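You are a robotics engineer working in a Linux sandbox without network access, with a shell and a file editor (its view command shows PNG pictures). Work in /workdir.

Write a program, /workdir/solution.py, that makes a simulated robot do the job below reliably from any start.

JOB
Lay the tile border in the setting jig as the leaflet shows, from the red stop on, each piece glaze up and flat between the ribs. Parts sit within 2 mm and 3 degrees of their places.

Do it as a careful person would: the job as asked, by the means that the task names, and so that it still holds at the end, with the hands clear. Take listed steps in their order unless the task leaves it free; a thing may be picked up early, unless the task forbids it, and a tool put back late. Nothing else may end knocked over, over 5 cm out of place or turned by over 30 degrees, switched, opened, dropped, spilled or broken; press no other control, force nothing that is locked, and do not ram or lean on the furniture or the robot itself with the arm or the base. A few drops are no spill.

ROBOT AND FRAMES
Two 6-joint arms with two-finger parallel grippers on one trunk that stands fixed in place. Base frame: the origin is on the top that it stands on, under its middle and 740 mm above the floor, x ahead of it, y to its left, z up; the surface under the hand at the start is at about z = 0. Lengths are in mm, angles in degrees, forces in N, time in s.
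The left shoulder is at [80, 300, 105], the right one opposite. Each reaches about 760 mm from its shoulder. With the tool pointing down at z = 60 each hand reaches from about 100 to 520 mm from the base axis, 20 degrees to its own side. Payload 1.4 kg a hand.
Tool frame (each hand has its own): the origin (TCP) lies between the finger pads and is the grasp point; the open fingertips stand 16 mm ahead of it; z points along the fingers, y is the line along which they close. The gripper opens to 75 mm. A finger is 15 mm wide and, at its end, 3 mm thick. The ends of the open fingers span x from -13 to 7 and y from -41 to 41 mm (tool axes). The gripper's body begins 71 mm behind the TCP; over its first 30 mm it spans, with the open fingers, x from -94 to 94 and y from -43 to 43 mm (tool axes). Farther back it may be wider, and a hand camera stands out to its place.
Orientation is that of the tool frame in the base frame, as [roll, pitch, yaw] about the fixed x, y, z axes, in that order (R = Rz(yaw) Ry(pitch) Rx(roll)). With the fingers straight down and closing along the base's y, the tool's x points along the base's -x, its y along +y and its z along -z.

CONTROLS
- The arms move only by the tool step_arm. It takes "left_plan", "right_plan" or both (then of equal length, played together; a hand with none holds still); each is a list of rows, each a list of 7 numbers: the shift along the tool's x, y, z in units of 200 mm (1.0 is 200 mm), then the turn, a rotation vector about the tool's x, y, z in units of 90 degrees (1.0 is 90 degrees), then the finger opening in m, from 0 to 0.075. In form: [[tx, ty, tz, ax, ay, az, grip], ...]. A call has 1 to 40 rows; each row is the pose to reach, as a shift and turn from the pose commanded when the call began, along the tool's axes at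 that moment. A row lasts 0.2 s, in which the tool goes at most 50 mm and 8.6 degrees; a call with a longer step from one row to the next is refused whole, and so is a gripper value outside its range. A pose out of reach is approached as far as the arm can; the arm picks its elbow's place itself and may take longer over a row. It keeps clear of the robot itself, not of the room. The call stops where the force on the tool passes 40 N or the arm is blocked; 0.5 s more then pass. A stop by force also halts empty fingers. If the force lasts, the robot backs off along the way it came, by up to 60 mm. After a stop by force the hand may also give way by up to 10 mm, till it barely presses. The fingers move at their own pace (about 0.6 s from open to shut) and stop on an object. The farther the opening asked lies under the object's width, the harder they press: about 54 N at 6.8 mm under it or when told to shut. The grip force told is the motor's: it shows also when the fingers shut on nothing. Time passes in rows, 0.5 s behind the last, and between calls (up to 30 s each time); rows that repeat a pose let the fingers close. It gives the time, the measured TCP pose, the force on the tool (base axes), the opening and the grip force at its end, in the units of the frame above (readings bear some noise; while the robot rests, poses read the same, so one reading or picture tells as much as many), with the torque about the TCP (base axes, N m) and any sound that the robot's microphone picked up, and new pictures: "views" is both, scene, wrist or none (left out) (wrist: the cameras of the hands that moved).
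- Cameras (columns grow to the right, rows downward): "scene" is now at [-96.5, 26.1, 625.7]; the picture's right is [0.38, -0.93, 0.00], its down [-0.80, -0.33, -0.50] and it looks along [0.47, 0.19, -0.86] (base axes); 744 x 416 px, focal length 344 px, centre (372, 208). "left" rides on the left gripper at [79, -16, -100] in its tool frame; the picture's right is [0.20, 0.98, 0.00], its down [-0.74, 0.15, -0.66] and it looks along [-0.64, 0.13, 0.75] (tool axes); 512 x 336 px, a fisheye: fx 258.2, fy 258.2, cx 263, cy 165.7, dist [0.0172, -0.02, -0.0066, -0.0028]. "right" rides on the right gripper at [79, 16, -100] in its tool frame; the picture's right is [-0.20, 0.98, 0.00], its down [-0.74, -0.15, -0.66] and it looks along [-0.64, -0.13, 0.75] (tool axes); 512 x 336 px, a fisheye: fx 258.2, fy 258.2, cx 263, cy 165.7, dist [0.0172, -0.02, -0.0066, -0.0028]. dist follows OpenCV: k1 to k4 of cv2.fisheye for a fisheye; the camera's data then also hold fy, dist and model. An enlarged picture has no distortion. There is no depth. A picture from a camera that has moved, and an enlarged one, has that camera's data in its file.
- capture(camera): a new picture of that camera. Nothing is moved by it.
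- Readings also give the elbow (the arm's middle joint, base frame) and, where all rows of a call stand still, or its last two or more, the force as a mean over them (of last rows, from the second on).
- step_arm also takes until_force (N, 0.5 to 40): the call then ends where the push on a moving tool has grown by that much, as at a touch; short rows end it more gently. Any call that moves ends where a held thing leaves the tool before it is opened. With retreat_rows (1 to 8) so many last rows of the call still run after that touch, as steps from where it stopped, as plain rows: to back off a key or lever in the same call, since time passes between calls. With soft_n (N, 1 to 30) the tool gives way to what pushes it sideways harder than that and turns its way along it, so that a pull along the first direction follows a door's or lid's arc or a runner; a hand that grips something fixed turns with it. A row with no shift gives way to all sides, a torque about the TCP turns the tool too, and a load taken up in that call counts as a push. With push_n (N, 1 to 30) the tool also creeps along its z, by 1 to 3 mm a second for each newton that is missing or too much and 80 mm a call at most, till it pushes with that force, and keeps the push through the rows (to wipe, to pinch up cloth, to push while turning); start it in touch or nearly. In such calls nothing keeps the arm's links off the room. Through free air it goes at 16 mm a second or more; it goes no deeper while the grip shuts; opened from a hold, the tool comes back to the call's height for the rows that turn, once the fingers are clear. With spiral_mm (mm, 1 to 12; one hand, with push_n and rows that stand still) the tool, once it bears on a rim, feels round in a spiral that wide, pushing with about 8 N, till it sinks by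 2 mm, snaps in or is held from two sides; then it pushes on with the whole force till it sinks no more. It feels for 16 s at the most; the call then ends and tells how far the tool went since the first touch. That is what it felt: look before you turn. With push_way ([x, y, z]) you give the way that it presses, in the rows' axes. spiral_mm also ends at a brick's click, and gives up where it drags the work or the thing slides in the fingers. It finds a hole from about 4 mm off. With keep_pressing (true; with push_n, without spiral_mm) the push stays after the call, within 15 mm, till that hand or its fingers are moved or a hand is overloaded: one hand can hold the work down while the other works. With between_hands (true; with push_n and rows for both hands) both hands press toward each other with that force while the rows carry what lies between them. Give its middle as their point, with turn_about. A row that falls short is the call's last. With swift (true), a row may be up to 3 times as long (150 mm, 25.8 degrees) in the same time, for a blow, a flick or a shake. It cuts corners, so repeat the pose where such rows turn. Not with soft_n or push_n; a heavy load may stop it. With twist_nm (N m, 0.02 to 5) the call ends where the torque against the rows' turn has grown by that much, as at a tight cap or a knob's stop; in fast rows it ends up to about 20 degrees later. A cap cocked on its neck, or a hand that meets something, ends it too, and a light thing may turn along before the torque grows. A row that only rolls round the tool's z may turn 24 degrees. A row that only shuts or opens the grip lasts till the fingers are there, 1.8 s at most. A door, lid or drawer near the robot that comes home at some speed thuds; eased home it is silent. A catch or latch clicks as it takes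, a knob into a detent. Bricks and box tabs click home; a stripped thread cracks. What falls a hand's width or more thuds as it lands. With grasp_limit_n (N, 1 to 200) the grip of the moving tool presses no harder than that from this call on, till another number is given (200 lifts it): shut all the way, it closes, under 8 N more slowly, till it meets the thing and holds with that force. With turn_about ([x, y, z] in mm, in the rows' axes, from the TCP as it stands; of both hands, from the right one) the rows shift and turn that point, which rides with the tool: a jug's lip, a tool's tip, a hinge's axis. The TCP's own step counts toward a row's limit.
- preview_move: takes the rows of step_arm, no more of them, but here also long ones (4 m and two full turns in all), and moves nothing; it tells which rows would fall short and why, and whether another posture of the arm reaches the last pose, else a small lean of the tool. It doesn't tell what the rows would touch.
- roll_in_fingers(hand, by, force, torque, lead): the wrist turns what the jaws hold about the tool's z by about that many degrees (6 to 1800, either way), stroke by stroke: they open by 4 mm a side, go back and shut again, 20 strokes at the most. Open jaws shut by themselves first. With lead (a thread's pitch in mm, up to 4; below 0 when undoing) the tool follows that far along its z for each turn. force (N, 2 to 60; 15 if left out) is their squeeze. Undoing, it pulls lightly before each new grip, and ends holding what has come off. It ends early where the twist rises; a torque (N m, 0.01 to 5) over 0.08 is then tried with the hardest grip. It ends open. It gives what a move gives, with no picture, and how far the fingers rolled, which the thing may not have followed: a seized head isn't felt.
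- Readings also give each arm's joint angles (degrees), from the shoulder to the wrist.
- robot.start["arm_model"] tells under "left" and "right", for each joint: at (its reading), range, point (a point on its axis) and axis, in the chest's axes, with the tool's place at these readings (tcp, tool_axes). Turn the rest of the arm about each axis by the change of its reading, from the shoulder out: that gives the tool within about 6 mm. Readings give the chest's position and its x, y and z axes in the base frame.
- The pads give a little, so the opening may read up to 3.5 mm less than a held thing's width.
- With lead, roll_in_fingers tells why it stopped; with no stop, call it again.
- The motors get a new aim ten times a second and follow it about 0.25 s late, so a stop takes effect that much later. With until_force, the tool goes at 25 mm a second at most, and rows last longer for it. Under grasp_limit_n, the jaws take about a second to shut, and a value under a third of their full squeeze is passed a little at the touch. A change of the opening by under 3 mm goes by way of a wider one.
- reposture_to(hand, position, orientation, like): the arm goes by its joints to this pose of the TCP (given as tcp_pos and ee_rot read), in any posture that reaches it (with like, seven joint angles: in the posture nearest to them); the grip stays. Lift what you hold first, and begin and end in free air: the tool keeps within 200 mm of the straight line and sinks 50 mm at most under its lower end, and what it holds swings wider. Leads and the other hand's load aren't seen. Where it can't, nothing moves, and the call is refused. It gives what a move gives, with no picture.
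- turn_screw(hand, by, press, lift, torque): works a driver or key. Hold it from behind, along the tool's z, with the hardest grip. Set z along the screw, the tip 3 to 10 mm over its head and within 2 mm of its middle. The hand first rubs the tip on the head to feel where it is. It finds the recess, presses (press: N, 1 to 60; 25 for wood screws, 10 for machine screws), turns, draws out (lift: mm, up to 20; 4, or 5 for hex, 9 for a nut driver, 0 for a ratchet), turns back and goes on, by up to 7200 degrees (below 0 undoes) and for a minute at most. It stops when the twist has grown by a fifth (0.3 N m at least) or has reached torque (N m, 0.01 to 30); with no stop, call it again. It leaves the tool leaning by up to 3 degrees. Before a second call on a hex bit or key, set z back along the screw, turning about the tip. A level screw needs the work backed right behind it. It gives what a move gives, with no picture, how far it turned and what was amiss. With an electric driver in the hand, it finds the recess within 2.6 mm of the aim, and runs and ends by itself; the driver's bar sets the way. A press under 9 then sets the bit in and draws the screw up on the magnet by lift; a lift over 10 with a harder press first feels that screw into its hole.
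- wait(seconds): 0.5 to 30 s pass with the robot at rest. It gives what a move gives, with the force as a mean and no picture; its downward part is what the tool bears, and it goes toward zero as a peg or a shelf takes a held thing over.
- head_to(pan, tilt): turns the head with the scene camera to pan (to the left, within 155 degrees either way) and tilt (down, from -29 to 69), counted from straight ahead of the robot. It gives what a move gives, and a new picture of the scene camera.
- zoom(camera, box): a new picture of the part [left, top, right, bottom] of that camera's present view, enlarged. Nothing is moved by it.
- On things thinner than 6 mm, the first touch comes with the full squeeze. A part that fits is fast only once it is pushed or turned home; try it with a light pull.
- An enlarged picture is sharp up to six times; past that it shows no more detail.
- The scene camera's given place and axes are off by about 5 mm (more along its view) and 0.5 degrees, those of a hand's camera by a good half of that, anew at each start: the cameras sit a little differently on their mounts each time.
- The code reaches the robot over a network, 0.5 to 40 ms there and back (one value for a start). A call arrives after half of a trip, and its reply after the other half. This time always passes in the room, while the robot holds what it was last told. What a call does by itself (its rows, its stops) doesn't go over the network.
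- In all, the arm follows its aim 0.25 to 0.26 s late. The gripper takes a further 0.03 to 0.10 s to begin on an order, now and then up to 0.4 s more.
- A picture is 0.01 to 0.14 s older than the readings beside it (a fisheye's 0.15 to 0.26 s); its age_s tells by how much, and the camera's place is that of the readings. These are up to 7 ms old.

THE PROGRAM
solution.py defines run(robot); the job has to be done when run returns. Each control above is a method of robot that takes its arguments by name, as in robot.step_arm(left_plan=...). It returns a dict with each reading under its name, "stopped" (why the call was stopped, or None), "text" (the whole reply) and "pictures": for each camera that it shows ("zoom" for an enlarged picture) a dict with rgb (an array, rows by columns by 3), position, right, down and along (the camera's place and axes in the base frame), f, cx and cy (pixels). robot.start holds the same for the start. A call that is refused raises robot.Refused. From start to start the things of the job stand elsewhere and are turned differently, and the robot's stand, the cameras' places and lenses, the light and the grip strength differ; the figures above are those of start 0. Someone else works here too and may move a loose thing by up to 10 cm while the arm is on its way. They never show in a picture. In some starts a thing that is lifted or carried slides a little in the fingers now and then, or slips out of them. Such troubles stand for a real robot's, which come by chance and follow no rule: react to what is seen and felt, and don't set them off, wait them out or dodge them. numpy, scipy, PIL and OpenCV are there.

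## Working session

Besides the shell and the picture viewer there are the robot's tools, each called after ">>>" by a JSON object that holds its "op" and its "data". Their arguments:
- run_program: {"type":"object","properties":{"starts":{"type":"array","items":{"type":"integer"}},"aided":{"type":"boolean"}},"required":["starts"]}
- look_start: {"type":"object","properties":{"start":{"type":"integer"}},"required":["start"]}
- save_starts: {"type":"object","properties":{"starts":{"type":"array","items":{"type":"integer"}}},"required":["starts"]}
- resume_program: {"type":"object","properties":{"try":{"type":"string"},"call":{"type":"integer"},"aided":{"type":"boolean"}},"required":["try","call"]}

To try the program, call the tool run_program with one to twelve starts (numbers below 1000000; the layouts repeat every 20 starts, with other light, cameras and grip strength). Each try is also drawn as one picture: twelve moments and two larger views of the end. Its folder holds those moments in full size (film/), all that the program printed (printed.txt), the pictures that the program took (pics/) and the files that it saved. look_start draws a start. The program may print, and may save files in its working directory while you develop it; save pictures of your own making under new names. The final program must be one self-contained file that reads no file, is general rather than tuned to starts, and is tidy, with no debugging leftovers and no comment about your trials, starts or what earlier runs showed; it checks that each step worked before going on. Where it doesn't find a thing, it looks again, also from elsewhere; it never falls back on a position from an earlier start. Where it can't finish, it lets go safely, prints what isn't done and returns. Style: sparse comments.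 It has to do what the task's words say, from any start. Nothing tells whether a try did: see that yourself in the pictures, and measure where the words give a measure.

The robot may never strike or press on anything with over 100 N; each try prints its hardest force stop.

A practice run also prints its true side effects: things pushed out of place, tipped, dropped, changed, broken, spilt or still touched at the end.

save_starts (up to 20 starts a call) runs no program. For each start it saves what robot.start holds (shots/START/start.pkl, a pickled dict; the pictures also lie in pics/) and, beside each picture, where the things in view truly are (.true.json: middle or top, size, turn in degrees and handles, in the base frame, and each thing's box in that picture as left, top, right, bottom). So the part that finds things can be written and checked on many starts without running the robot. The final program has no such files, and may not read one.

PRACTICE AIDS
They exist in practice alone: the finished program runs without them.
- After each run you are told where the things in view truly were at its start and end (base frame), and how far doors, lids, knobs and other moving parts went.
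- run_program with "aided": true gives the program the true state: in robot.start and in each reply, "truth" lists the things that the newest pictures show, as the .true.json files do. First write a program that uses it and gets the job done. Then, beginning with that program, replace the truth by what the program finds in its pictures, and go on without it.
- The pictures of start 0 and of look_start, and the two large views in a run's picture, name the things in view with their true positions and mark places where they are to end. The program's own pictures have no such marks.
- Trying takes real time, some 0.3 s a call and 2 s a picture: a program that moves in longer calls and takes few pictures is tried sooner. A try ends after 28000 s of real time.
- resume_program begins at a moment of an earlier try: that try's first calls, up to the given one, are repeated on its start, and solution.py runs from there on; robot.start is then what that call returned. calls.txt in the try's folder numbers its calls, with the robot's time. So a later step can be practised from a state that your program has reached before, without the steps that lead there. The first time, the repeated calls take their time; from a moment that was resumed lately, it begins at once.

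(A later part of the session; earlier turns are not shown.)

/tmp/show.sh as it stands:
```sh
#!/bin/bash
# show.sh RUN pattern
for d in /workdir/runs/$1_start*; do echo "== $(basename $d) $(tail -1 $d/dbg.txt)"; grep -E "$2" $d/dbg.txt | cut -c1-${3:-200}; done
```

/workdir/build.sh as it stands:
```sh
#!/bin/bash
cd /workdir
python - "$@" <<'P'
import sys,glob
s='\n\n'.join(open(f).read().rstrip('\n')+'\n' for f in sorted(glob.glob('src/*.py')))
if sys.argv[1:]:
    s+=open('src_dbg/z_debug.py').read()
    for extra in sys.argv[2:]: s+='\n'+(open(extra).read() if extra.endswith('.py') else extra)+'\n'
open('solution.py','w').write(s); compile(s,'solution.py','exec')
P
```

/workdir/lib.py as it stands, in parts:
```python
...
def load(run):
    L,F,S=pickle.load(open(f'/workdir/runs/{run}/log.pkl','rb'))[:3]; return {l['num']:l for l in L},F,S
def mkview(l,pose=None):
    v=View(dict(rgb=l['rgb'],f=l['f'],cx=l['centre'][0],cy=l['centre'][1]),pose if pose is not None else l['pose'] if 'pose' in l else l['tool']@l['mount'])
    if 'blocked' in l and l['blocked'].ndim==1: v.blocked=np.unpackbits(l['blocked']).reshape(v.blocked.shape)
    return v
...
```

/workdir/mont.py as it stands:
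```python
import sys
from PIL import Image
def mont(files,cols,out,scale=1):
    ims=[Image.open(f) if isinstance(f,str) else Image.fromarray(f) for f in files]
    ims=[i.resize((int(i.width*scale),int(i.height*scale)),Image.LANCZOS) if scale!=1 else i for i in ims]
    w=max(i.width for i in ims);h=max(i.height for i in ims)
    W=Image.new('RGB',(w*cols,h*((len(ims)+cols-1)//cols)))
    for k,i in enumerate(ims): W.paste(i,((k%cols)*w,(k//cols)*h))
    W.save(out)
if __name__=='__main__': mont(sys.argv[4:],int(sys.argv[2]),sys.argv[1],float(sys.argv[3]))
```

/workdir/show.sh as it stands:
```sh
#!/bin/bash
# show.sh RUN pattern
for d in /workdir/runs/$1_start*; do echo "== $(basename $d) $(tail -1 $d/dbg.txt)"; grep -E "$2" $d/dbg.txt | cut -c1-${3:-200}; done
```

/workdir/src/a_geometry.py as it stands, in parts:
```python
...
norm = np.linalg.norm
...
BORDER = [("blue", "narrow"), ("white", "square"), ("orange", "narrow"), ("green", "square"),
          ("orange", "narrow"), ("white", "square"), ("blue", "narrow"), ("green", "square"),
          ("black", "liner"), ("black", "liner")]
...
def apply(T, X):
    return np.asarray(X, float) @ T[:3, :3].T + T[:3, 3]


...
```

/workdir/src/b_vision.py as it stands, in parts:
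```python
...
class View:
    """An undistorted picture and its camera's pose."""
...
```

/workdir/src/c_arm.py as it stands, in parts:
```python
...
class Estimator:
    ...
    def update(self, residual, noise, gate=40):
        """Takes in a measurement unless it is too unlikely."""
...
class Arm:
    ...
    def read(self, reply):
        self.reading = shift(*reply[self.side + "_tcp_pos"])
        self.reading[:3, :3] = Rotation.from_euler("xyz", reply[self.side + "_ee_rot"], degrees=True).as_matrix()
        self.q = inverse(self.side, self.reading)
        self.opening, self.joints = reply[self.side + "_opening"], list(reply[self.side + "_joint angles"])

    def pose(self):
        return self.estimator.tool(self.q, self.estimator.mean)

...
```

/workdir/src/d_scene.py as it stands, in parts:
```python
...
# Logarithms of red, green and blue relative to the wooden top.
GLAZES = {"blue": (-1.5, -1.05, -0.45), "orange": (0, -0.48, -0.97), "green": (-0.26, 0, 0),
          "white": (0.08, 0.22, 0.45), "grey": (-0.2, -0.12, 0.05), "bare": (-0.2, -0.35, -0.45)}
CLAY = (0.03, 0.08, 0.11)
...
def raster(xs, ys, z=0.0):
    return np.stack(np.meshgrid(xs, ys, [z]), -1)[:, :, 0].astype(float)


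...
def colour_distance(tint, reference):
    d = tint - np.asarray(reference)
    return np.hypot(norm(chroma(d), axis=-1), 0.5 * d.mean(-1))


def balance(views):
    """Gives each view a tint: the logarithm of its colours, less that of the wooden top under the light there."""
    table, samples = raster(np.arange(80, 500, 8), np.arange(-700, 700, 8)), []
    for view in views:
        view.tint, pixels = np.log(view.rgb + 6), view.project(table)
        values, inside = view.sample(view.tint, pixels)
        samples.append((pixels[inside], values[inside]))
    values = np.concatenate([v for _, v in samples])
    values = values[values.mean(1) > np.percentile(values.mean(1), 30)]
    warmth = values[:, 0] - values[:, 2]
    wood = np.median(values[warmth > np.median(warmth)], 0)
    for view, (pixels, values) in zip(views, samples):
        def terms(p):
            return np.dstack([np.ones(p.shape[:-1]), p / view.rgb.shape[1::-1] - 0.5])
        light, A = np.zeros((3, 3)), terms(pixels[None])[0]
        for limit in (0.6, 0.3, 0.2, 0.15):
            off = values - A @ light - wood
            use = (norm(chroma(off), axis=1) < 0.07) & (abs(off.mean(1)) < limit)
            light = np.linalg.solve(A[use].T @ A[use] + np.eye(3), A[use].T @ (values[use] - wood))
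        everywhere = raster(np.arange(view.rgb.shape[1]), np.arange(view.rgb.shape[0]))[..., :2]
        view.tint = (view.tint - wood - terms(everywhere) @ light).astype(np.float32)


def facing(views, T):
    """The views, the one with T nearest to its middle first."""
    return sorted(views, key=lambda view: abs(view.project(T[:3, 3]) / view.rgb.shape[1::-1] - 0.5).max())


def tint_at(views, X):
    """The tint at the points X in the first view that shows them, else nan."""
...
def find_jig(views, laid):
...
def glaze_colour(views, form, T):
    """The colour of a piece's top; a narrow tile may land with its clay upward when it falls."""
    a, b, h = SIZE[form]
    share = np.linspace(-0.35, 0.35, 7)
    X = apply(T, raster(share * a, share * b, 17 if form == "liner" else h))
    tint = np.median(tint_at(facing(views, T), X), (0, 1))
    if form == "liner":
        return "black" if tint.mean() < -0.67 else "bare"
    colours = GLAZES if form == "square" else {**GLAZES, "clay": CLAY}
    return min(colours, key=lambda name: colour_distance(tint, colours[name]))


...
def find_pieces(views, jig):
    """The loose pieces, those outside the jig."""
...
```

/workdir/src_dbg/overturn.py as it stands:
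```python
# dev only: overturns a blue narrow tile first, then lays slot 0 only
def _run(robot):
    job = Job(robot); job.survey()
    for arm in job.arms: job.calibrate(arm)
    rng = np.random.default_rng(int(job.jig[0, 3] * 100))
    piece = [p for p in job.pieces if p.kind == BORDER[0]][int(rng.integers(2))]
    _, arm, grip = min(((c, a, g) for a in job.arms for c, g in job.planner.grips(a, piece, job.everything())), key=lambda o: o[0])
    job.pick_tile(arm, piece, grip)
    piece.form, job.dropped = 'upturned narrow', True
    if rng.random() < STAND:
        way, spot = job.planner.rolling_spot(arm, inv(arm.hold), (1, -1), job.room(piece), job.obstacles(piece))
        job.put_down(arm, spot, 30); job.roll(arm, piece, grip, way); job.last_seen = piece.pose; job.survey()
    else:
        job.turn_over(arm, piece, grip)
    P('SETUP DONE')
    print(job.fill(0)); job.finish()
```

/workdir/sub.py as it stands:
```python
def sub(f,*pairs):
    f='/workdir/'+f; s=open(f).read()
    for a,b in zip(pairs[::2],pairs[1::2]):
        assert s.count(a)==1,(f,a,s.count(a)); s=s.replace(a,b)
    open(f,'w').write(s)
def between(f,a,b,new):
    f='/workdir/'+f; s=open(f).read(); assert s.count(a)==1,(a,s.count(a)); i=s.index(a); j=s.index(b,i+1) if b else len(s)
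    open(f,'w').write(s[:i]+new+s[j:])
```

>>> {"op": "run_program", "data": {"starts": [120,123], "aided": true}}

```text
start 120: the program ran to its end; ended at 403 s after 208 calls; force stops 0; side effects: none; picture: runs/032_start120/film.png
truly, at the start (base frame, mm): setting jig middle [270.0, 210.0, 16.0], turned -90.0 degrees; blue narrow tile middle [176.0, 543.0, 10.0], turned 31.0 degrees; white square tile middle [271.0, 617.0, 10.0], turned -117.0 degrees; orange narrow tile middle [371.0, -56.0, 10.0], turned -89.0 degrees; green square tile middle [179.0, 635.0, 10.0], turned 26.0 degrees; orange narrow tile middle [366.0, 526.0, 10.0], turned -92.0 degrees; white square tile middle [171.0, -54.0, 10.0], turned -94.0 degrees; blue narrow tile middle [301.0, -54.0, 10.0], turned -87.0 degrees; green square tile middle [271.0, 531.0, 10.0], turned -91.0 degrees; black pencil liner middle [269.0, -131.0, 15.0], turned -1.0 degrees; black pencil liner middle [268.0, -185.0, 15.0], turned -1.0 degrees; tile border leaflet middle [590.0, 255.0, 133.0], turned -91.0 degrees; red t-shirt middle [570.0, -181.0, 34.0]; grey trim tray middle [270.0, -119.0, 7.0], turned -91.0 degrees; white narrow tile middle [237.0, -58.0, 10.0], turned -1.0 degrees; grey tile tray middle [271.0, 581.0, 7.0], turned -90.0 degrees
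truly, at the end (base frame, mm): setting jig middle [270.0, 210.0, 16.0], turned -90.0 degrees; blue narrow tile middle [270.0, 352.0, 28.0], turned -89.0 degrees; white square tile middle [271.0, 617.0, 10.0], turned -117.0 degrees; orange narrow tile middle [371.0, -56.0, 10.0], turned -89.0 degrees; green square tile middle [179.0, 635.0, 10.0], turned 26.0 degrees; orange narrow tile middle [366.0, 526.0, 10.0], turned -92.0 degrees; white square tile middle [171.0, -54.0, 10.0], turned -94.0 degrees; blue narrow tile middle [301.0, -54.0, 10.0], turned -87.0 degrees; green square tile middle [271.0, 531.0, 10.0], turned -91.0 degrees; black pencil liner middle [269.0, -131.0, 15.0], turned -1.0 degrees; black pencil liner middle [268.0, -185.0, 15.0], turned -1.0 degrees
True

start 123: the program ran to its end; ended at 635 s after 315 calls; force stops 0; side effects: none; picture: runs/032_start123/film.png
truly, at the start (base frame, mm): setting jig middle [370.0, 160.0, 16.0], turned -90.0 degrees; blue narrow tile middle [271.0, 496.0, 10.0], turned -99.0 degrees; white square tile middle [385.0, 574.0, 10.0], turned -106.0 degrees; orange narrow tile middle [459.0, -93.0, 10.0], turned -91.0 degrees; green square tile middle [292.0, 594.0, 10.0], turned -97.0 degrees; orange narrow tile middle [457.0, 456.0, 10.0], turned -104.0 degrees; white square tile middle [259.0, -86.0, 10.0], turned -96.0 degrees; blue narrow tile middle [389.0, -90.0, 10.0], turned -89.0 degrees; green square tile middle [373.0, 459.0, 10.0], turned 32.0 degrees; black pencil liner middle [355.0, -165.0, 15.0], turned -3.0 degrees; black pencil liner middle [352.0, -219.0, 15.0], turned -3.0 degrees; grey trim tray middle [356.0, -153.0, 7.0], turned -93.0 degrees; white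 narrow tile middle [325.0, -91.0, 10.0], turned -3.0 degrees; grey tile tray middle [375.0, 530.0, 7.0], turned -102.0 degrees; red t-shirt middle [670.0, -231.0, 34.0]; grey square tile middle [478.0, 554.0, 10.0], turned -105.0 degrees
truly, at the end (base frame, mm): setting jig middle [370.0, 160.0, 16.0], turned -90.0 degrees; blue narrow tile middle [370.0, 302.0, 28.0], turned 89.0 degrees; white square tile middle [385.0, 574.0, 10.0], turned -106.0 degrees; orange narrow tile middle [459.0, -93.0, 10.0], turned -91.0 degrees; green square tile middle [292.0, 594.0, 10.0], turned -97.0 degrees; orange narrow tile middle [457.0, 456.0, 10.0], turned -104.0 degrees; white square tile middle [259.0, -86.0, 10.0], turned -96.0 degrees; blue narrow tile middle [389.0, -90.0, 10.0], turned -89.0 degrees; green square tile middle [373.0, 459.0, 10.0], turned 32.0 degrees; black pencil liner middle [355.0, -165.0, 15.0], turned -3.0 degrees; black pencil liner middle [352.0, -219.0, 15.0], turned -3.0 degrees
Looking again: the blue upturned narrow cannot be made out.
Looking again: the blue upturned narrow cannot be made out.
Looking again: the blue standing narrow cannot be made out.
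Looking again: the blue standing narrow cannot be made out.
True
```

```bash
cd /workdir; ./show.sh 032 "ODD|TROUBLE|ROLL|TURNOVER|LAID|LOCATE|PUT|PICK|SETUP|touch|STOPPED|grasped" 150; ls runs/032_start123/lt*
```

```text
== 032_start120 [403] calls 208 looks 22 real 633 cpu 26
[150]   touch 1.4 2 tipz 5.4
[156] grasped 47.0 narrow hold [-0.12  0.    0.73  0.   -0.11  0.  ]
[156] TURNOVER call 69 upturned narrow
[156] PUT call 69 [395. 320.   0.]
[173] ROLL upturned narrow 1 [395.12 320.2 ] 100
[178]   touch 2.4 2 tipz 0.7
[189]   touch 0.4 5 tipz 4.2
[192] ROLL standing narrow 1 [394.6  323.16] 100
[200]   touch 0.3 3 tipz 0.5
[211]   touch -0.8 5 tipz 2.7
[226]   ODD blue narrow tile [389.0, 322.0, 6.0] yaw -83.0 tilt 180 [0.0, 12.0]
[226] SETUP DONE
[226] PICK call 112 left ASKEW blue upturned narrow [377.32 322.68  10.  ] spin 180 tilt 0 
[250]   LOCATE [391.54 328.51   3.37   0.54  -1.54  98.22] rough [385.37 317.89  10.  ] TRUE blue narrow tile [389.0, 322.0, 6.0] yaw -83.0 tilt 180 z
[264] grasped 46.8 upturned narrow hold [-0.29  0.    0.55  0.   -0.01  0.  ]
[264] TURNOVER call 126 upturned narrow
[264] PUT call 126 [395. 320.   0.]
[278] ROLL upturned narrow 1 [395.48 321.14] 100
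[284]   touch 2.4 2 tipz 0.7
[294]   touch 1.4 5 tipz 5.2
[297] ROLL standing narrow 1 [394.96 324.09] 100
[305]   touch 0.3 3 tipz 0.4
[315]   touch -0.5 5 tipz 3.0
[331] PICK call 170 left  blue narrow [385.06 332.86   0.  ] spin 180 tilt 0 
[353]   touch 0.7 2 tipz 0.1
[358] grasped 47.2 narrow hold [ 0.19  0.    0.41  0.   -0.04  0.  ]
[394] LAID 0 [-0.68  0.    0.    0.    0.    0.43] TRUE blue narrow tile [0.4 0. ] z[22.0, 34.0] mid 0.0 tilt 0
== 032_start123 [634] calls 315 looks 33 real 976 cpu 71
[149]   touch 0.7 2 tipz 4.1
[153] grasped 47.0 narrow hold [-0.    0.    0.77  0.    0.06  0.  ]
[153] TURNOVER call 67 upturned narrow
[153] PUT call 67 [125.  80.   0.]
[176] ROLL upturned narrow 1 [123.96  80.1 ] 0
[182]   touch 2.4 2 tipz 0.7
[191]   touch 3.6 4 tipz 7.4
[194] ROLL standing narrow 1 [126.96  80.1 ] 0
[203]   touch 0.4 3 tipz 0.6
[213]   touch 0.2 5 tipz 3.8
[231]   ODD blue narrow tile [123.0, 82.0, 6.0] yaw -5.0 tilt 180 [0.0, 12.0]
[231] SETUP DONE
[231] PICK call 115 left ASKEW blue upturned narrow [117.9  82.6  10. ] spin 180 tilt 0 
[254]   LOCATE [132.86  81.28  -1.11  -2.95   4.09 174.93] rough [127.92  77.56  10.  ] TRUE blue narrow tile [123.0, 82.0, 6.0] yaw -5.0 tilt 180 z [
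[268] grasped 47.2 upturned narrow hold [-0.47  0.   -0.45  0.   -0.14  0.  ]
[268] TURNOVER call 130 upturned narrow
[268] PUT call 130 [185. 120.   0.]
[291] ROLL upturned narrow 1 [184.95 118.71] 60
[296]   touch 6.1 2 tipz 4.4
[306]   touch -0.1 5 tipz 7.3
[309] ROLL standing narrow 1 [186.46 121.31] 60
[316]   touch 3.8 2 tipz 4.0
[328]   touch -6.5 7 tipz 0.5
[350] PICK call 178 left ASKEW blue upturned narrow [268.82  73.64  10.  ] spin 0 tilt 0 
[373] TROUBLE the blue upturned narrow cannot be made out call 186 pic 18
[389] PICK call 196 left ASKEW blue upturned narrow [268.91  75.56  10.  ] spin 0 tilt 0 
[414] TROUBLE the blue upturned narrow cannot be made out call 204 pic 20
[430] PICK call 214 left ASKEW blue standing narrow [250.51 200.89  10.  ] spin 0 tilt 0 
[454] TROUBLE the blue standing narrow cannot be made out call 222 pic 22
[469] PICK call 232 right ASKEW blue standing narrow [  60.34 -160.69   10.  ] spin 0 tilt 0 
[492] TROUBLE the blue standing narrow cannot be made out call 239 pic 24
[510] PICK call 249 left  blue narrow [179.06 124.83   0.  ] spin 0 tilt 0 relay [185.  40.]
[539]   touch 1.6 2 tipz 0.5
[543] grasped 46.8 narrow hold [-0.05  0.    0.57  0.   -0.02  0.  ]
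[543] PUT call 262 [185.  40.   0.]
[570] PICK call 275 left  blue narrow [175.74  46.3    0.  ] spin 0 tilt 8 
[578]   touch 0.7 2 tipz 0.1
[583] grasped 46.9 narrow hold [ 0.23  0.    0.18  0.   -0.12  0.  ]
[625] LAID 0 [  -0.55    0.4     0.     -0.     -0.   -179.84] TRUE blue narrow tile [0.4 0. ] z[22.0, 34.0] mid 0.0 tilt 0
runs/032_start123/lt016.pkl
runs/032_start123/lt018.pkl
runs/032_start123/lt020.pkl
runs/032_start123/lt022.pkl
runs/032_start123/lt024.pkl
```

```bash
cd /workdir; grep survey runs/032_start123/dbg.txt | sed 's/black liner[^;]*;//g; s/white [^;]*;//g; s/green [^;]*;//g; s/orange [^;]*;//g' | cut -c1-200; ls runs/032_start123/pics/*zoom.png | wc -l; grep -n "zoom\|head_to" runs/032_start123/calls.txt | sed -n '38,52p' | cut -c1-120; ls runs/032_start123/pics | grep -v json | sed -n '36,56p' | tr '\n' ' '
```

```text
[19] survey jig [369.23 162.88] -91 far 511      grey square 478,555,4;    blue narrow 390,-89,4;  blue narrow 271,497,4
[231] survey jig [369.22 162.79] -91 far 511 ASKEW blue upturned narrow 118,83,10;      grey square 479,556,4;    blue narrow 390,-88,4; orange narrow 460,-92,4
[350] survey jig [369.25 162.88] -91 far 511 ASKEW blue upturned narrow 269,74,10;      grey square 479,556,4;    blue narrow 390,-89,4;  grey narrow 182,123,0
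[389] survey jig [369.6 163.1] -91 far 511 ASKEW blue upturned narrow 269,76,10;       grey square 479,556,4;  blue narrow 391,-89,4;   grey narrow 182,123,0
[430] survey jig [368.64 162.46] -91 far 511 ASKEW blue standing narrow 251,201,10;       grey square 478,555,4;  blue narrow 389,-89,4;   grey narrow 181,122,0
[469] survey jig [368.83 162.68] -91 far 511 ASKEW blue standing narrow 60,-161,10;      grey square 478,555,4;    blue narrow 390,-88,4;  grey narrow 182,123,0
[510] survey jig [369.92 163.27] -91 far 512       grey square 479,556,4;  blue narrow 391,-89,4;   blue narrow 179,125,0
68
183:183 367.9 s zoom
186:186 373.2 s zoom
190:190 387.4 s head_to
191:191 387.4 s zoom
192:192 387.4 s zoom
193:193 389.0 s head_to
194:194 389.0 s zoom
195:195 389.0 s zoom
196:196 389.1 s zoom
201:201 408.7 s zoom
204:204 413.9 s zoom
208:208 428.4 s head_to
209:209 428.4 s zoom
210:210 428.4 s zoom
211:211 430.0 s head_to
207_zoom.png 208_scene.png 209_zoom.png 210_zoom.png 211_zoom.png 217_zoom.png 220_zoom.png 224_scene.png 225_zoom.png 226_zoom.png 227_scene.png 228_zoom.png 229_zoom.png 230_zoom.png 235_zoom.png 239_zoom.png 243_scene.png 244_zoom.png 245_zoom.png 246_scene.png 247_zoom.png 
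```

```bash
cd /workdir && python - <<'E'
from PIL import Image
ims=[Image.open(f'runs/032_start123/pics/{n}_zoom.png').resize((496,277)) for n in (207,210,226,229,230,245)]
W=Image.new('RGB',(992,277))
W.paste(Image.open('runs/032_start123/pics/226_zoom.png').resize((496,277)),(0,0)); W.paste(Image.open('runs/032_start123/pics/230_zoom.png').resize((496,277)),(496,0))
W.save('v/x.png')
E
```

```text
(no output)
```

View /workdir/v/x.png

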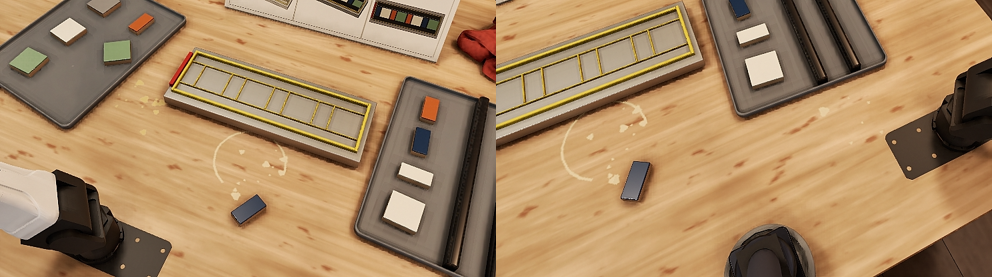

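```bash
cd /workdir && cat > t_col.py <<'E'
import os; os.environ['OMP_NUM_THREADS']='1'; os.environ['OPENBLAS_NUM_THREADS']='1'
exec(open('/workdir/lib.py').read())
cv2.setNumThreads(1)
from multiprocessing import Pool
def one(f):
    tr,S=pickle.load(open(f,'rb')); V=[mkview(s) for s in S]; balance(V); laid=S[0].get('laid',{})
    J=find_jig(V,laid); out=[]
    T=[x for x in tr if x['name'].endswith('tile')]
    for p in find_pieces(V,J):
        if p.form=='liner': continue
        x=min(T,key=lambda x:norm(p.pose[:2,3]-x['centre'][:2]))
        if norm(p.pose[:2,3]-x['centre'][:2])<25 and p.form in x['name']:
            a,b,h=p.size; share=np.linspace(-.35,.35,7); X=apply(p.pose,raster(share*a,share*b,h))
            out.append((f[8:-4],x['name'],p.form,p.pose[:2,3],[tint_at([v],X).reshape(-1,3) for v in facing(V,p.pose)]))
    return out
if __name__=='__main__':
    pickle.dump([r for o in Pool(2).imap(one,sorted(glob.glob('/tmp/sv/*.pkl'))) for r in o],open('/tmp/col.pkl','wb'))
E
python t_col.py; cat > t_col2.py <<'E'
exec(open('/workdir/lib.py').read())
R=pickle.load(open('/tmp/col.pkl','rb'))
def first(P): return np.median(P[0],0)
def darkest(P): return min((np.median(p,0) for p in P if not np.isnan(p).any()),key=np.mean)
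for rule in (first,darkest):
    print(rule.__name__); M={}
    for f,name,form,xy,P in R:
        if np.isnan(P[0]).any(): continue
        t=rule(P); C=GLAZES if form=='square' else {**GLAZES,'clay':CLAY}; c=name.split()[0]
        d={k:colour_distance(t,v) for k,v in C.items()}; o=min((k for k in d if k!=c),key=d.get)
        M.setdefault(name,[]).append((round(float(d[o]-d[c]),3),o,f,t.round(2).tolist()))
    for name,L in M.items(): print('  ',name,len(L),np.median([l[3] for l in L],0),sorted(L)[:2])
E
python t_col2.py; grep -h "Looking" runs/028_start100[26]/printed.txt
```

```text
first
   white square tile 93 [0.08 0.24 0.51] [(0.145, 'grey', '026_start25_0', [0.01, 0.21, 0.57]), (0.145, 'grey', '026_start25_1', [0.01, 0.21, 0.57])]
   green square tile 98 [-0.29 -0.01  0.04] [(0.049, 'white', '026_start33_0', [-0.22, 0.1, 0.2]), (0.055, 'grey', '020_start16_0', [-0.21, 0.04, 0.11])]
   blue narrow tile 96 [-1.62 -1.13 -0.46] [(0.278, 'grey', '020_start6_0', [-1.09, -0.81, -0.3]), (0.325, 'grey', '025_start26_0', [-1.13, -0.83, -0.31])]
   orange narrow tile 91 [-0.03 -0.51 -0.96] [(0.297, 'bare', '025_start24_0', [-0.02, -0.48, -0.84]), (0.328, 'bare', '025_start20_0', [-0.01, -0.49, -0.86])]
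darkest
   white square tile 93 [0.08 0.24 0.49] [(0.114, 'grey', '025_start24_0', [0.07, 0.19, 0.38]), (0.141, 'grey', '026_start25_1', [-0.0, 0.19, 0.54])]
   green square tile 98 [-0.29 -0.01  0.03] [(0.049, 'white', '026_start33_0', [-0.22, 0.1, 0.2]), (0.055, 'grey', '020_start16_0', [-0.21, 0.04, 0.11])]
   blue narrow tile 96 [-1.63 -1.14 -0.46] [(0.278, 'grey', '020_start6_0', [-1.09, -0.81, -0.3]), (0.325, 'grey', '025_start26_0', [-1.13, -0.83, -0.31])]
   orange narrow tile 91 [-0.03 -0.52 -0.96] [(0.331, 'bare', '025_start24_0', [-0.03, -0.5, -0.88]), (0.35, 'bare', '025_start20_0', [-0.02, -0.52, -0.89])]
Looking again: the green square is not where it was.
Looking again: the green square is not where it was.
```

```bash
cd /workdir && cat >> lib.py <<'E'
def picview(run,n):
    import json; from PIL import Image
    j=json.load(open(f'/workdir/runs/{run}/pics/{n:03d}_zoom.json')); j['rgb']=np.array(Image.open(f'/workdir/runs/{run}/pics/{n:03d}_zoom.png').convert('RGB')); return j
E
cat runs/032_start123/pics/226_zoom.json | head -c 600; echo; cat > t_glare.py <<'E'
exec(open('/workdir/lib.py').read())
for ns in ((206+0,),): pass
import os
Z=sorted(int(f[:3]) for f in os.listdir('/workdir/runs/032_start123/pics') if f.endswith('scene.png'))
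print(Z)
for a in (Z[-6],Z[-4],Z[-2]):
    V=[View(picview('032_start123',n)) for n in (a+1,a+2,a+4,a+5,a+6)]; balance(V); J=find_jig(V,{})
    for p in find_pieces(V,J):
        if p.form=='narrow' and p.pose[0,3]<200 or p.colour=='grey':
            A,B,h=p.size; share=np.linspace(-.35,.35,7); X=apply(p.pose,raster(share*A,share*B,h))
            print(a,p,p.pose[:2,3],[np.median(t,0) for v in facing(V,p.pose) if not np.isnan(t:=tint_at([v],X).reshape(-1,3)).any()])
E
python t_glare.py
```

```text
{"position": [-88.9, 28.9, 634.9], "right": [0.3771, -0.9262, 0.0], "down": [-0.7356, -0.2995, -0.6076], "along": [0.5628, 0.2292, -0.7942], "f": 699.9, "cx": 360.5, "cy": 152.6, "age_s": 0.039}
[0, 9, 12, 135, 138, 205, 208, 224, 227, 243, 246, 262, 265, 280, 283]
243 grey square [478.24 554.94] [array([-0.25, -0.14,  0.1 ])]
243 grey narrow [181.36 122.45] [array([-0.79, -0.56, -0.12]), array([-1.06, -0.79, -0.29])]
262 grey square [478.22 555.34] [array([-0.25, -0.14,  0.1 ])]
262 grey narrow [181.58 122.7 ] [array([-0.75, -0.53, -0.09]), array([-1.05, -0.77, -0.28])]
280 grey square [479.42 556.31] [array([-0.25, -0.14,  0.1 ])]
280 blue narrow [179.06 124.83] [array([-0.94, -0.69, -0.22]), array([-0.63, -0.44, -0.03])]
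```

```bash
cd /workdir && python - <<'E'
from sub import *
between('src/d_scene.py','GLAZES = {','TRAY = ','''GLAZES = {"blue": (-1.6, -1.12, -0.46), "orange": (-0.03, -0.5, -0.96), "green": (-0.29, -0.02, 0.02),
          "white": (0.07, 0.22, 0.47), "grey": (-0.24, -0.14, 0.08)}
BARE, CLAY = (-0.2, -0.35, -0.45), (0.03, 0.08, 0.11)
''')
sub('src/d_scene.py','''    colours = GLAZES if form == "square" else {**GLAZES, "clay": CLAY}
    return min(colours, key=lambda name: colour_distance(tint, colours[name]))
''','''    shades = {name: with_glare(glaze) for name, glaze in GLAZES.items()}
    shades.update({"bare": BARE} if form == "square" else {"bare": BARE, "clay": CLAY})
    return min(shades, key=lambda name: colour_distance(tint, shades[name]).min())
''','''def balance(views):''','''def with_glare(glaze):
    """The tints of a glaze that mirrors more and more white light."""
    light = np.exp(2.2 * np.array([glaze, GLAZES["white"]]))
    return np.log(light[0] + 0.22 * np.linspace(0, 1, 8)[:, None] ** 2 * light[1]) / 2.2


def balance(views):''')
E
cat > t_col2.py <<'E'
exec(open('/workdir/lib.py').read())
R=pickle.load(open('/tmp/col.pkl','rb')); M={}
def margins(t,form,c):
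    C={k:with_glare(v) for k,v in GLAZES.items()}; C['bare']=BARE
    if form!='square': C['clay']=CLAY
    d={k:colour_distance(t,v).min() for k,v in C.items()}; o=min((k for k in d if k!=c),key=d.get); return round(float(d[o]-d[c]),3),o
for f,name,form,xy,P in R:
    for p in P:
        if not np.isnan(p).any(): t=np.median(p,0); M.setdefault(name,[]).append((*margins(t,form,name.split()[0]),f,t.round(2).tolist()))
for name,L in M.items(): print('  ',name,len(L),sorted(L)[:2])
for t,form,c in (((-.63,-.44,-.03),'narrow','blue'),((-.25,-.14,.1),'square','grey'),((.05,.09,.12),'narrow','clay'),((0,.07,.11),'narrow','clay'),((-.31,-.04,-.04),'square','green')): print(c,margins(np.array(t),form,c))
E
python t_col2.py; cat > t_grey.py <<'E'
import os; os.environ['OMP_NUM_THREADS']='1'; os.environ['OPENBLAS_NUM_THREADS']='1'
exec(open('/workdir/lib.py').read())
cv2.setNumThreads(1)
from multiprocessing import Pool
from collections import Counter
def one(f):
    tr,S=pickle.load(open(f,'rb')); V=[mkview(s) for s in S]; balance(V); laid=S[0].get('laid',{})
    J=find_jig(V,laid); ps=find_pieces(V,J); c=Counter(p.kind for p in ps)+Counter(BORDER[s] for s in laid); want=Counter(BORDER+[('grey','square'),('white','narrow')])
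    g=[]
    for p in ps:
        if p.kind==('grey','square'):
            share=np.linspace(-.35,.35,7); g.append(np.median(tint_at(facing(V,p.pose),apply(p.pose,raster(share*48,share*48,12))),(0,1)))
    return f[8:-4],dict(c-want),dict(want-c),g
if __name__=='__main__':
    G=[]
    for f,a,b,g in Pool(2).imap(one,sorted(glob.glob('/tmp/sv/*.pkl'))):
        G+=g
        if (a or b) and not(f.startswith('020') and not f.endswith('_0')): print(f,'extra',a,'lack',b)
    print(len(G),np.median(G,0),np.min(G,0),np.max(G,0))
    print(sorted(round(float(min(colour_distance(t,with_glare(GLAZES[k])).min() for k in('white','green'))-colour_distance(t,with_glare(GLAZES['grey'])).min()),3) for t in G)[:6])
E
python t_grey.py | cut -c1-200
```

```text
   white square tile 257 [(0.009, 'grey', '025_start24_0', [0.07, 0.19, 0.38]), (0.037, 'grey', '025_start34_1', [0.02, 0.17, 0.4])]
   green square tile 178 [(0.081, 'grey', '025_start20_0', [-0.28, 0.09, 0.18]), (0.083, 'grey', '026_start33_0', [-0.22, 0.1, 0.2])]
   blue narrow tile 201 [(0.342, 'grey', '020_start6_0', [-0.93, -0.71, -0.22]), (0.352, 'grey', '020_start6_0', [-0.95, -0.72, -0.26])]
   orange narrow tile 184 [(0.236, 'bare', '020_start18_0', [-0.13, -0.53, -0.77]), (0.379, 'bare', '025_start24_0', [-0.02, -0.48, -0.84])]
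blue (0.21, 'grey')
grey (0.111, 'green')
clay (0.187, 'green')
clay (0.144, 'green')
green (0.127, 'grey')
91 [-0.24 -0.13  0.09] [-0.3  -0.17  0.05] [-0.2  -0.05  0.22]
[0.05, 0.053, 0.067, 0.068, 0.072, 0.072]
```

```bash
cd /workdir && sed -i 's/light\[0\] + 0.22 \* np.linspace(0, 1, 8)\[:, None\] \*\* 2 \* light\[1\]/light[0] + 0.13 * np.linspace(0, 1, 7)[:, None] ** 2 * light[1]/' src/d_scene.py && grep -n "0.13 \* np.lin" src/d_scene.py && python t_col2.py && python t_grey.py | cut -c1-200
```

```text
50:    return np.log(light[0] + 0.13 * np.linspace(0, 1, 7)[:, None] ** 2 * light[1]) / 2.2
   white square tile 257 [(0.038, 'grey', '025_start24_0', [0.07, 0.19, 0.38]), (0.069, 'grey', '025_start34_1', [0.02, 0.17, 0.4])]
   green square tile 178 [(0.081, 'grey', '025_start20_0', [-0.28, 0.09, 0.18]), (0.085, 'grey', '025_start24_0', [-0.23, 0.08, 0.18])]
   blue narrow tile 201 [(0.347, 'grey', '020_start6_0', [-0.93, -0.71, -0.22]), (0.355, 'grey', '020_start6_0', [-0.95, -0.72, -0.26])]
   orange narrow tile 184 [(0.236, 'bare', '020_start18_0', [-0.13, -0.53, -0.77]), (0.396, 'bare', '025_start20_0', [-0.01, -0.49, -0.86])]
blue (0.174, 'grey')
grey (0.111, 'green')
clay (0.187, 'green')
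clay (0.144, 'green')
green (0.127, 'grey')
91 [-0.24 -0.13  0.09] [-0.3  -0.17  0.05] [-0.2  -0.05  0.22]
[0.056, 0.058, 0.072, 0.072, 0.072, 0.073]
```

```bash
cd /workdir && sed -i 's/"white": (0.07, 0.22, 0.47)/"white": (0.06, 0.2, 0.44)/' src/d_scene.py && python t_col2.py | head -2 && ./build.sh dbg src_dbg/inject.py src_dbg/overturn.py "STAND=0.7; DROPS={0:2}; TRACE=False; VERBOSE=False" && python -c "import solution"
```

```text
   white square tile 257 [(0.055, 'grey', '025_start24_0', [0.07, 0.19, 0.38]), (0.072, 'grey', '026_start25_1', [-0.0, 0.19, 0.54])]
   green square tile 178 [(0.08, 'grey', '025_start20_0', [-0.28, 0.09, 0.18]), (0.083, 'grey', '025_start24_0', [-0.23, 0.08, 0.18])]
```

>>> {"op": "run_program", "data": {"starts": [131,135,136,126,129,138], "aided": true}}

```text
start 131: the program ran to its end; ended at 636 s after 339 calls; force stops 0; side effects: none; picture: runs/033_start131/film.png
truly, at the start (base frame, mm): setting jig middle [370.0, 160.0, 16.0], turned -90.0 degrees; blue narrow tile middle [267.0, 436.0, 10.0], turned -93.0 degrees; white square tile middle [364.0, 544.0, 10.0], turned 46.0 degrees; orange narrow tile middle [475.0, -99.0, 10.0], turned -89.0 degrees; green square tile middle [277.0, 536.0, 10.0], turned -91.0 degrees; orange narrow tile middle [456.0, 417.0, 10.0], turned -98.0 degrees; white square tile middle [275.0, -98.0, 10.0], turned -94.0 degrees; blue narrow tile middle [405.0, -98.0, 10.0], turned -87.0 degrees; green square tile middle [362.0, 432.0, 10.0], turned -97.0 degrees; black pencil liner middle [374.0, -174.0, 15.0], turned -1.0 degrees; black pencil liner middle [372.0, -228.0, 15.0], turned -1.0 degrees; grey trim tray middle [374.0, -162.0, 7.0], turned -91.0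 degrees; white narrow tile middle [341.0, -101.0, 10.0], turned -1.0 degrees; grey tile tray middle [367.0, 481.0, 7.0], turned -96.0 degrees; red t-shirt middle [670.0, -231.0, 34.0]; grey square tile middle [466.0, 516.0, 10.0], turned -99.0 degrees
truly, at the end (base frame, mm): setting jig middle [370.0, 160.0, 16.0], turned -90.0 degrees; blue narrow tile middle [370.0, 302.0, 28.0], turned 90.0 degrees; white square tile middle [364.0, 544.0, 10.0], turned 46.0 degrees; orange narrow tile middle [475.0, -99.0, 10.0], turned -89.0 degrees; green square tile middle [277.0, 536.0, 10.0], turned -91.0 degrees; orange narrow tile middle [456.0, 417.0, 10.0], turned -98.0 degrees; white square tile middle [275.0, -98.0, 10.0], turned -94.0 degrees; blue narrow tile middle [155.0, 2.0, 6.0], turned -160.0 degrees; green square tile middle [362.0, 432.0, 10.0], turned -97.0 degrees; black pencil liner middle [373.0, -174.0, 15.0], turned -1.0 degrees; black pencil liner middle [372.0, -228.0, 15.0], turned -1.0 degrees
Looking again: the blue narrow is not in the fingers.
Looking again: the blue standing narrow is not in the fingers.
True

start 135: the program ran to its end; ended at 468 s after 262 calls; force stops 0; side effects: none; picture: runs/033_start135/film.png
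truly, at the start (base frame, mm): setting jig middle [370.0, 160.0, 16.0], turned -90.0 degrees; blue narrow tile middle [245.0, 448.0, 10.0], turned -149.0 degrees; white square tile middle [329.0, 562.0, 10.0], turned -119.0 degrees; orange narrow tile middle [457.0, -82.0, 10.0], turned -84.0 degrees; green square tile middle [251.0, 557.0, 10.0], turned -80.0 degrees; orange narrow tile middle [449.0, 474.0, 10.0], turned -87.0 degrees; white square tile middle [261.0, -116.0, 10.0], turned -116.0 degrees; blue narrow tile middle [387.0, -86.0, 10.0], turned -82.0 degrees; green square tile middle [354.0, 471.0, 10.0], turned -86.0 degrees; black pencil liner middle [362.0, -165.0, 15.0], turned 4.0 degrees; black pencil liner middle [365.0, -259.0, 15.0], turned 3.0 degrees; grey trim tray middle [361.0, -153.0, 7.0], turned -86.0 degrees; grey tile tray middle [350.0, 520.0, 7.0], turned -85.0 degrees; white narrow tile middle [324.0, -96.0, 10.0], turned 4.0 degrees; grey square tile middle [441.0, 573.0, 10.0], turned -88.0 degrees; red t-shirt middle [670.0, -231.0, 34.0]
truly, at the end (base frame, mm): setting jig middle [370.0, 160.0, 16.0], turned -90.0 degrees; blue narrow tile middle [370.0, 302.0, 28.0], turned -90.0 degrees; white square tile middle [329.0, 562.0, 10.0], turned -119.0 degrees; orange narrow tile middle [457.0, -82.0, 10.0], turned -84.0 degrees; green square tile middle [251.0, 557.0, 10.0], turned -80.0 degrees; orange narrow tile middle [449.0, 474.0, 10.0], turned -87.0 degrees; white square tile middle [261.0, -116.0, 10.0], turned -117.0 degrees; blue narrow tile middle [284.0, -280.0, 22.0], turned -177.0 degrees; green square tile middle [354.0, 470.0, 10.0], turned -86.0 degrees; black pencil liner middle [362.0, -165.0, 15.0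], turned 4.0 degrees; black pencil liner middle [365.0, -259.0, 15.0], turned 3.0 degrees
Looking again: the blue upturned narrow is not in the fingers.
Looking again: the blue upturned narrow is not in the fingers.
Looking again: no blue narrow is in sight and in reach.
Looking again: no blue narrow is in sight and in reach.
Looking again: no blue narrow is in sight and in reach.
Looking again: no blue narrow is in sight and in reach.
Looking again: no blue narrow is in sight and in reach.
Looking again: no blue narrow is in sight and in reach.
Looking again: no blue narrow is in sight and in reach.
True

start 136: the program ran to its end; ended at 728 s after 376 calls; force stops 0; side effects: none; picture: runs/033_start136/film.png
truly, at the start (base frame, mm): setting jig middle [320.0, 210.0, 16.0], turned -90.0 degrees; blue narrow tile middle [224.0, 509.0, 10.0], turned -92.0 degrees; white square tile middle [338.0, 620.0, 10.0], turned -131.0 degrees; orange narrow tile middle [425.0, -50.0, 10.0], turned -88.0 degrees; green square tile middle [216.0, 616.0, 10.0], turned -139.0 degrees; orange narrow tile middle [413.0, 491.0, 10.0], turned -97.0 degrees; white square tile middle [225.0, -53.0, 10.0], turned -93.0 degrees; blue narrow tile middle [355.0, -50.0, 10.0], turned -86.0 degrees; green square tile middle [309.0, 498.0, 10.0], turned -73.0 degrees; black pencil liner middle [325.0, -127.0, 15.0], turned 0.0 degrees; black pencil liner middle [325.0, -181.0, 15.0], turned 0.0 degrees; grey trim tray middle [325.0, -115.0, 7.0], turned -90.0 degrees; tile border leaflet middle [637.0, 205.0, 133.0], turned -91.0 degrees; red t-shirt middle [620.0, -181.0, 34.0]; white narrow tile middle [291.0, -55.0, 10.0], turned 0.0 degrees; grey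 tile tray middle [323.0, 555.0, 7.0], turned -95.0 degrees
truly, at the end (base frame, mm): setting jig middle [320.0, 210.0, 16.0], turned -90.0 degrees; blue narrow tile middle [121.0, 204.0, 6.0], turned -58.0 degrees; white square tile middle [338.0, 620.0, 10.0], turned -131.0 degrees; orange narrow tile middle [425.0, -50.0, 10.0], turned -88.0 degrees; green square tile middle [216.0, 616.0, 10.0], turned -139.0 degrees; orange narrow tile middle [413.0, 491.0, 10.0], turned -97.0 degrees; white square tile middle [225.0, -53.0, 10.0], turned -93.0 degrees; green square tile middle [309.0, 498.0, 10.0], turned -73.0 degrees; black pencil liner middle [325.0, -181.0, 15.0], turned 0.0 degrees; grey trim tray middle [325.0, -115.0, 7.0], turned -90.0 degrees; grey tile tray middle [323.0, 555.0, 7.0], turned -95.0 degrees
Looking again: the blue narrow is not in the fingers.
Looking again: the blue upturned narrow did not come between the fingers.
^^^^^^^^^^^^^^^^^^^^^
  File "solution.py", line 1932, in move
    r = _move(self, T, **k)
  File "solution.py", line 607, in move
    self.resume()
    ~~~~~~~~~~~^^
  File "solution.py", line 602, in resume
    self.read(self.robot.reposture_to(hand=self.side, position=self.reading[:3, 3].tolist(),
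              ~~~~~~~~~~~~~~~~~~~~~~~^^^^^^^^^^^^^^^^^^^^^^^^^^^^^^^^^^^^^^^^^^^^^^^^^^^^^^^
                                      orientation=angles.tolist(), like=self.joints))
                                      ^^^^^^^^^^^^^^^^^^^^^^^^^^^^^^^^^^^^^^^^^^^^^^
  File "solution.py", line 1833, in call
    out = getattr(self.r, name)(**k); self.calls += 1
           ~~~~~~~~~~~~^^
Refused: it found no way there; nothing moved

start 126: the program ran to its end; ended at 662 s after 356 calls; force stops 0; side effects: none; picture: runs/033_start126/film.png
truly, at the start (base frame, mm): setting jig middle [370.0, -280.0, 16.0], turned 167.0 degrees; blue narrow tile middle [249.0, 36.0, 10.0], turned -90.0 degrees; white square tile middle [333.0, 156.0, 10.0], turned 49.0 degrees; orange narrow tile middle [449.0, -476.0, 10.0], turned 20.0 degrees; green square tile middle [254.0, 136.0, 10.0], turned -88.0 degrees; orange narrow tile middle [424.0, 23.0, 10.0], turned 33.0 degrees; white square tile middle [260.0, -493.0, 10.0], turned -88.0 degrees; blue narrow tile middle [389.0, -477.0, 10.0], turned -81.0 degrees; green square tile middle [334.0, 31.0, 10.0], turned 0.0 degrees; black pencil liner middle [367.0, -557.0, 15.0], turned 5.0 degrees; black pencil liner middle [372.0, -611.0, 15.0], turned 5.0 degrees; grey square tile middle [443.0, 127.0, 10.0], turned -96.0 degrees; white narrow tile middle [326.0, -489.0, 10.0], turned 5.0 degrees; grey trim tray middle [366.0, -545.0, 7.0], turned -85.0 degrees; grey tile tray middle [346.0, 86.0, 7.0], turned -93.0 degrees; yellow t-shirt middle [660.0, 151.0, 34.0]
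truly, at the end (base frame, mm): setting jig middle [370.0, -280.0, 16.0], turned 167.0 degrees; blue narrow tile middle [249.0, 36.0, 10.0], turned -90.0 degrees; white square tile middle [333.0, 156.0, 10.0], turned 49.0 degrees; orange narrow tile middle [449.0, -476.0, 10.0], turned 20.0 degrees; green square tile middle [254.0, 136.0, 10.0], turned -88.0 degrees; orange narrow tile middle [424.0, 23.0, 10.0], turned 33.0 degrees; white square tile middle [260.0, -493.0, 10.0], turned -88.0 degrees; blue narrow tile middle [509.0, -311.0, 28.0], turned 167.0 degrees; green square tile middle [334.0, 31.0, 10.0], turned 0.0 degrees; black pencil liner middle [367.0, -557.0, 15.0], turned 5.0 degrees; black pencil liner middle [372.0, -611.0, 15.0], turned 5.0 degrees
Looking again: the blue standing narrow did not come between the fingers.
Looking again: the blue narrow is not in the fingers.
Looking again: the blue narrow is not in the fingers.
True

start 129: the program ran to its end; ended at 688 s after 358 calls; force stops 0; side effects: none; picture: runs/033_start129/film.png
truly, at the start (base frame, mm): setting jig middle [382.0, 190.0, 16.0], turned 28.0 degrees; blue narrow tile middle [279.0, 502.0, 10.0], turned -88.0 degrees; white square tile middle [397.0, 615.0, 10.0], turned 70.0 degrees; orange narrow tile middle [475.0, -46.0, 10.0], turned -88.0 degrees; green square tile middle [282.0, 602.0, 10.0], turned -86.0 degrees; orange narrow tile middle [472.0, 481.0, 10.0], turned -68.0 degrees; white square tile middle [275.0, -49.0, 10.0], turned -93.0 degrees; blue narrow tile middle [405.0, -46.0, 10.0], turned -86.0 degrees; green square tile middle [374.0, 504.0, 10.0], turned -92.0 degrees; black pencil liner middle [375.0, -123.0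, 15.0], turned 0.0 degrees; black pencil liner middle [375.0, -177.0, 15.0], turned 0.0 degrees; grey tile tray middle [376.0, 554.0, 7.0], turned -91.0 degrees; grey trim tray middle [375.0, -111.0, 7.0], turned -90.0 degrees; white narrow tile middle [341.0, -51.0, 10.0], turned 0.0 degrees; grey square tile middle [472.0, 597.0, 10.0], turned -94.0 degrees; red t-shirt middle [670.0, -181.0, 34.0]
truly, at the end (base frame, mm): setting jig middle [382.0, 190.0, 16.0], turned 28.0 degrees; blue narrow tile middle [257.0, 122.0, 28.0], turned -152.0 degrees; white square tile middle [392.0, 613.0, 10.0], turned 70.0 degrees; orange narrow tile middle [475.0, -46.0, 10.0], turned -88.0 degrees; green square tile middle [277.0, 600.0, 10.0], turned -87.0 degrees; orange narrow tile middle [467.0, 479.0, 10.0], turned -68.0 degrees; white square tile middle [275.0, -49.0, 10.0], turned -93.0 degrees; blue narrow tile middle [405.0, -46.0, 10.0], turned -86.0 degrees; green square tile middle [369.0, 503.0, 10.0], turned -93.0 degrees; black pencil liner middle [375.0, -123.0, 15.0], turned 0.0 degrees; black pencil liner middle [375.0, -177.0, 15.0], turned 0.0 degrees
Looking again: the blue upturned narrow is not in the fingers.
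Looking again: the blue narrow is not in the fingers.
Looking again: the blue narrow is not where it was.
True

start 138: the program ran to its end; ended at 583 s after 300 calls; force stops 0; side effects: none; picture: runs/033_start138/film.png
truly, at the start (base frame, mm): setting jig middle [370.0, 160.0, 16.0], turned -90.0 degrees; blue narrow tile middle [243.0, 462.0, 10.0], turned 168.0 degrees; white square tile middle [335.0, 570.0, 10.0], turned -85.0 degrees; orange narrow tile middle [470.0, -89.0, 10.0], turned -88.0 degrees; green square tile middle [241.0, 555.0, 10.0], turned -76.0 degrees; orange narrow tile middle [447.0, 507.0, 10.0], turned 171.0 degrees; white square tile middle [270.0, -93.0, 10.0], turned -93.0 degrees; blue narrow tile middle [400.0, -89.0, 10.0], turned -86.0 degrees; green square tile middle [351.0, 477.0, 10.0], turned -82.0 degrees; black pencil liner middle [371.0, -167.0, 15.0], turned 0.0 degrees; black pencil liner middle [371.0, -221.0, 15.0], turned 0.0 degrees; grey trim tray middle [370.0, -155.0, 7.0], turned -90.0 degrees; grey tile tray middle [343.0, 526.0, 7.0], turned -81.0 degrees; white narrow tile middle [336.0, -95.0, 10.0], turned 0.0 degrees; grey square tile middle [429.0, 586.0, 10.0], turned -84.0 degrees; red t-shirt middle [670.0, -231.0, 34.0]
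truly, at the end (base frame, mm): setting jig middle [370.0, 160.0, 16.0], turned -90.0 degrees; blue narrow tile middle [370.0, 302.0, 28.0], turned -90.0 degrees; white square tile middle [335.0, 570.0, 10.0], turned -85.0 degrees; orange narrow tile middle [470.0, -89.0, 10.0], turned -88.0 degrees; green square tile middle [241.0, 555.0, 10.0], turned -76.0 degrees; orange narrow tile middle [447.0, 507.0, 10.0], turned 171.0 degrees; white square tile middle [270.0, -93.0, 10.0], turned -93.0 degrees; blue narrow tile middle [400.0, -89.0, 10.0], turned -86.0 degrees; green square tile middle [351.0, 477.0, 10.0], turned -82.0 degrees; black pencil liner middle [371.0, -167.0, 15.0], turned 0.0 degrees; black pencil liner middle [371.0, -221.0, 15.0], turned 0.0 degrees
Looking again: the blue upturned narrow is not in the fingers.
Looking again: the blue upturned narrow is not in the fingers.
True
```

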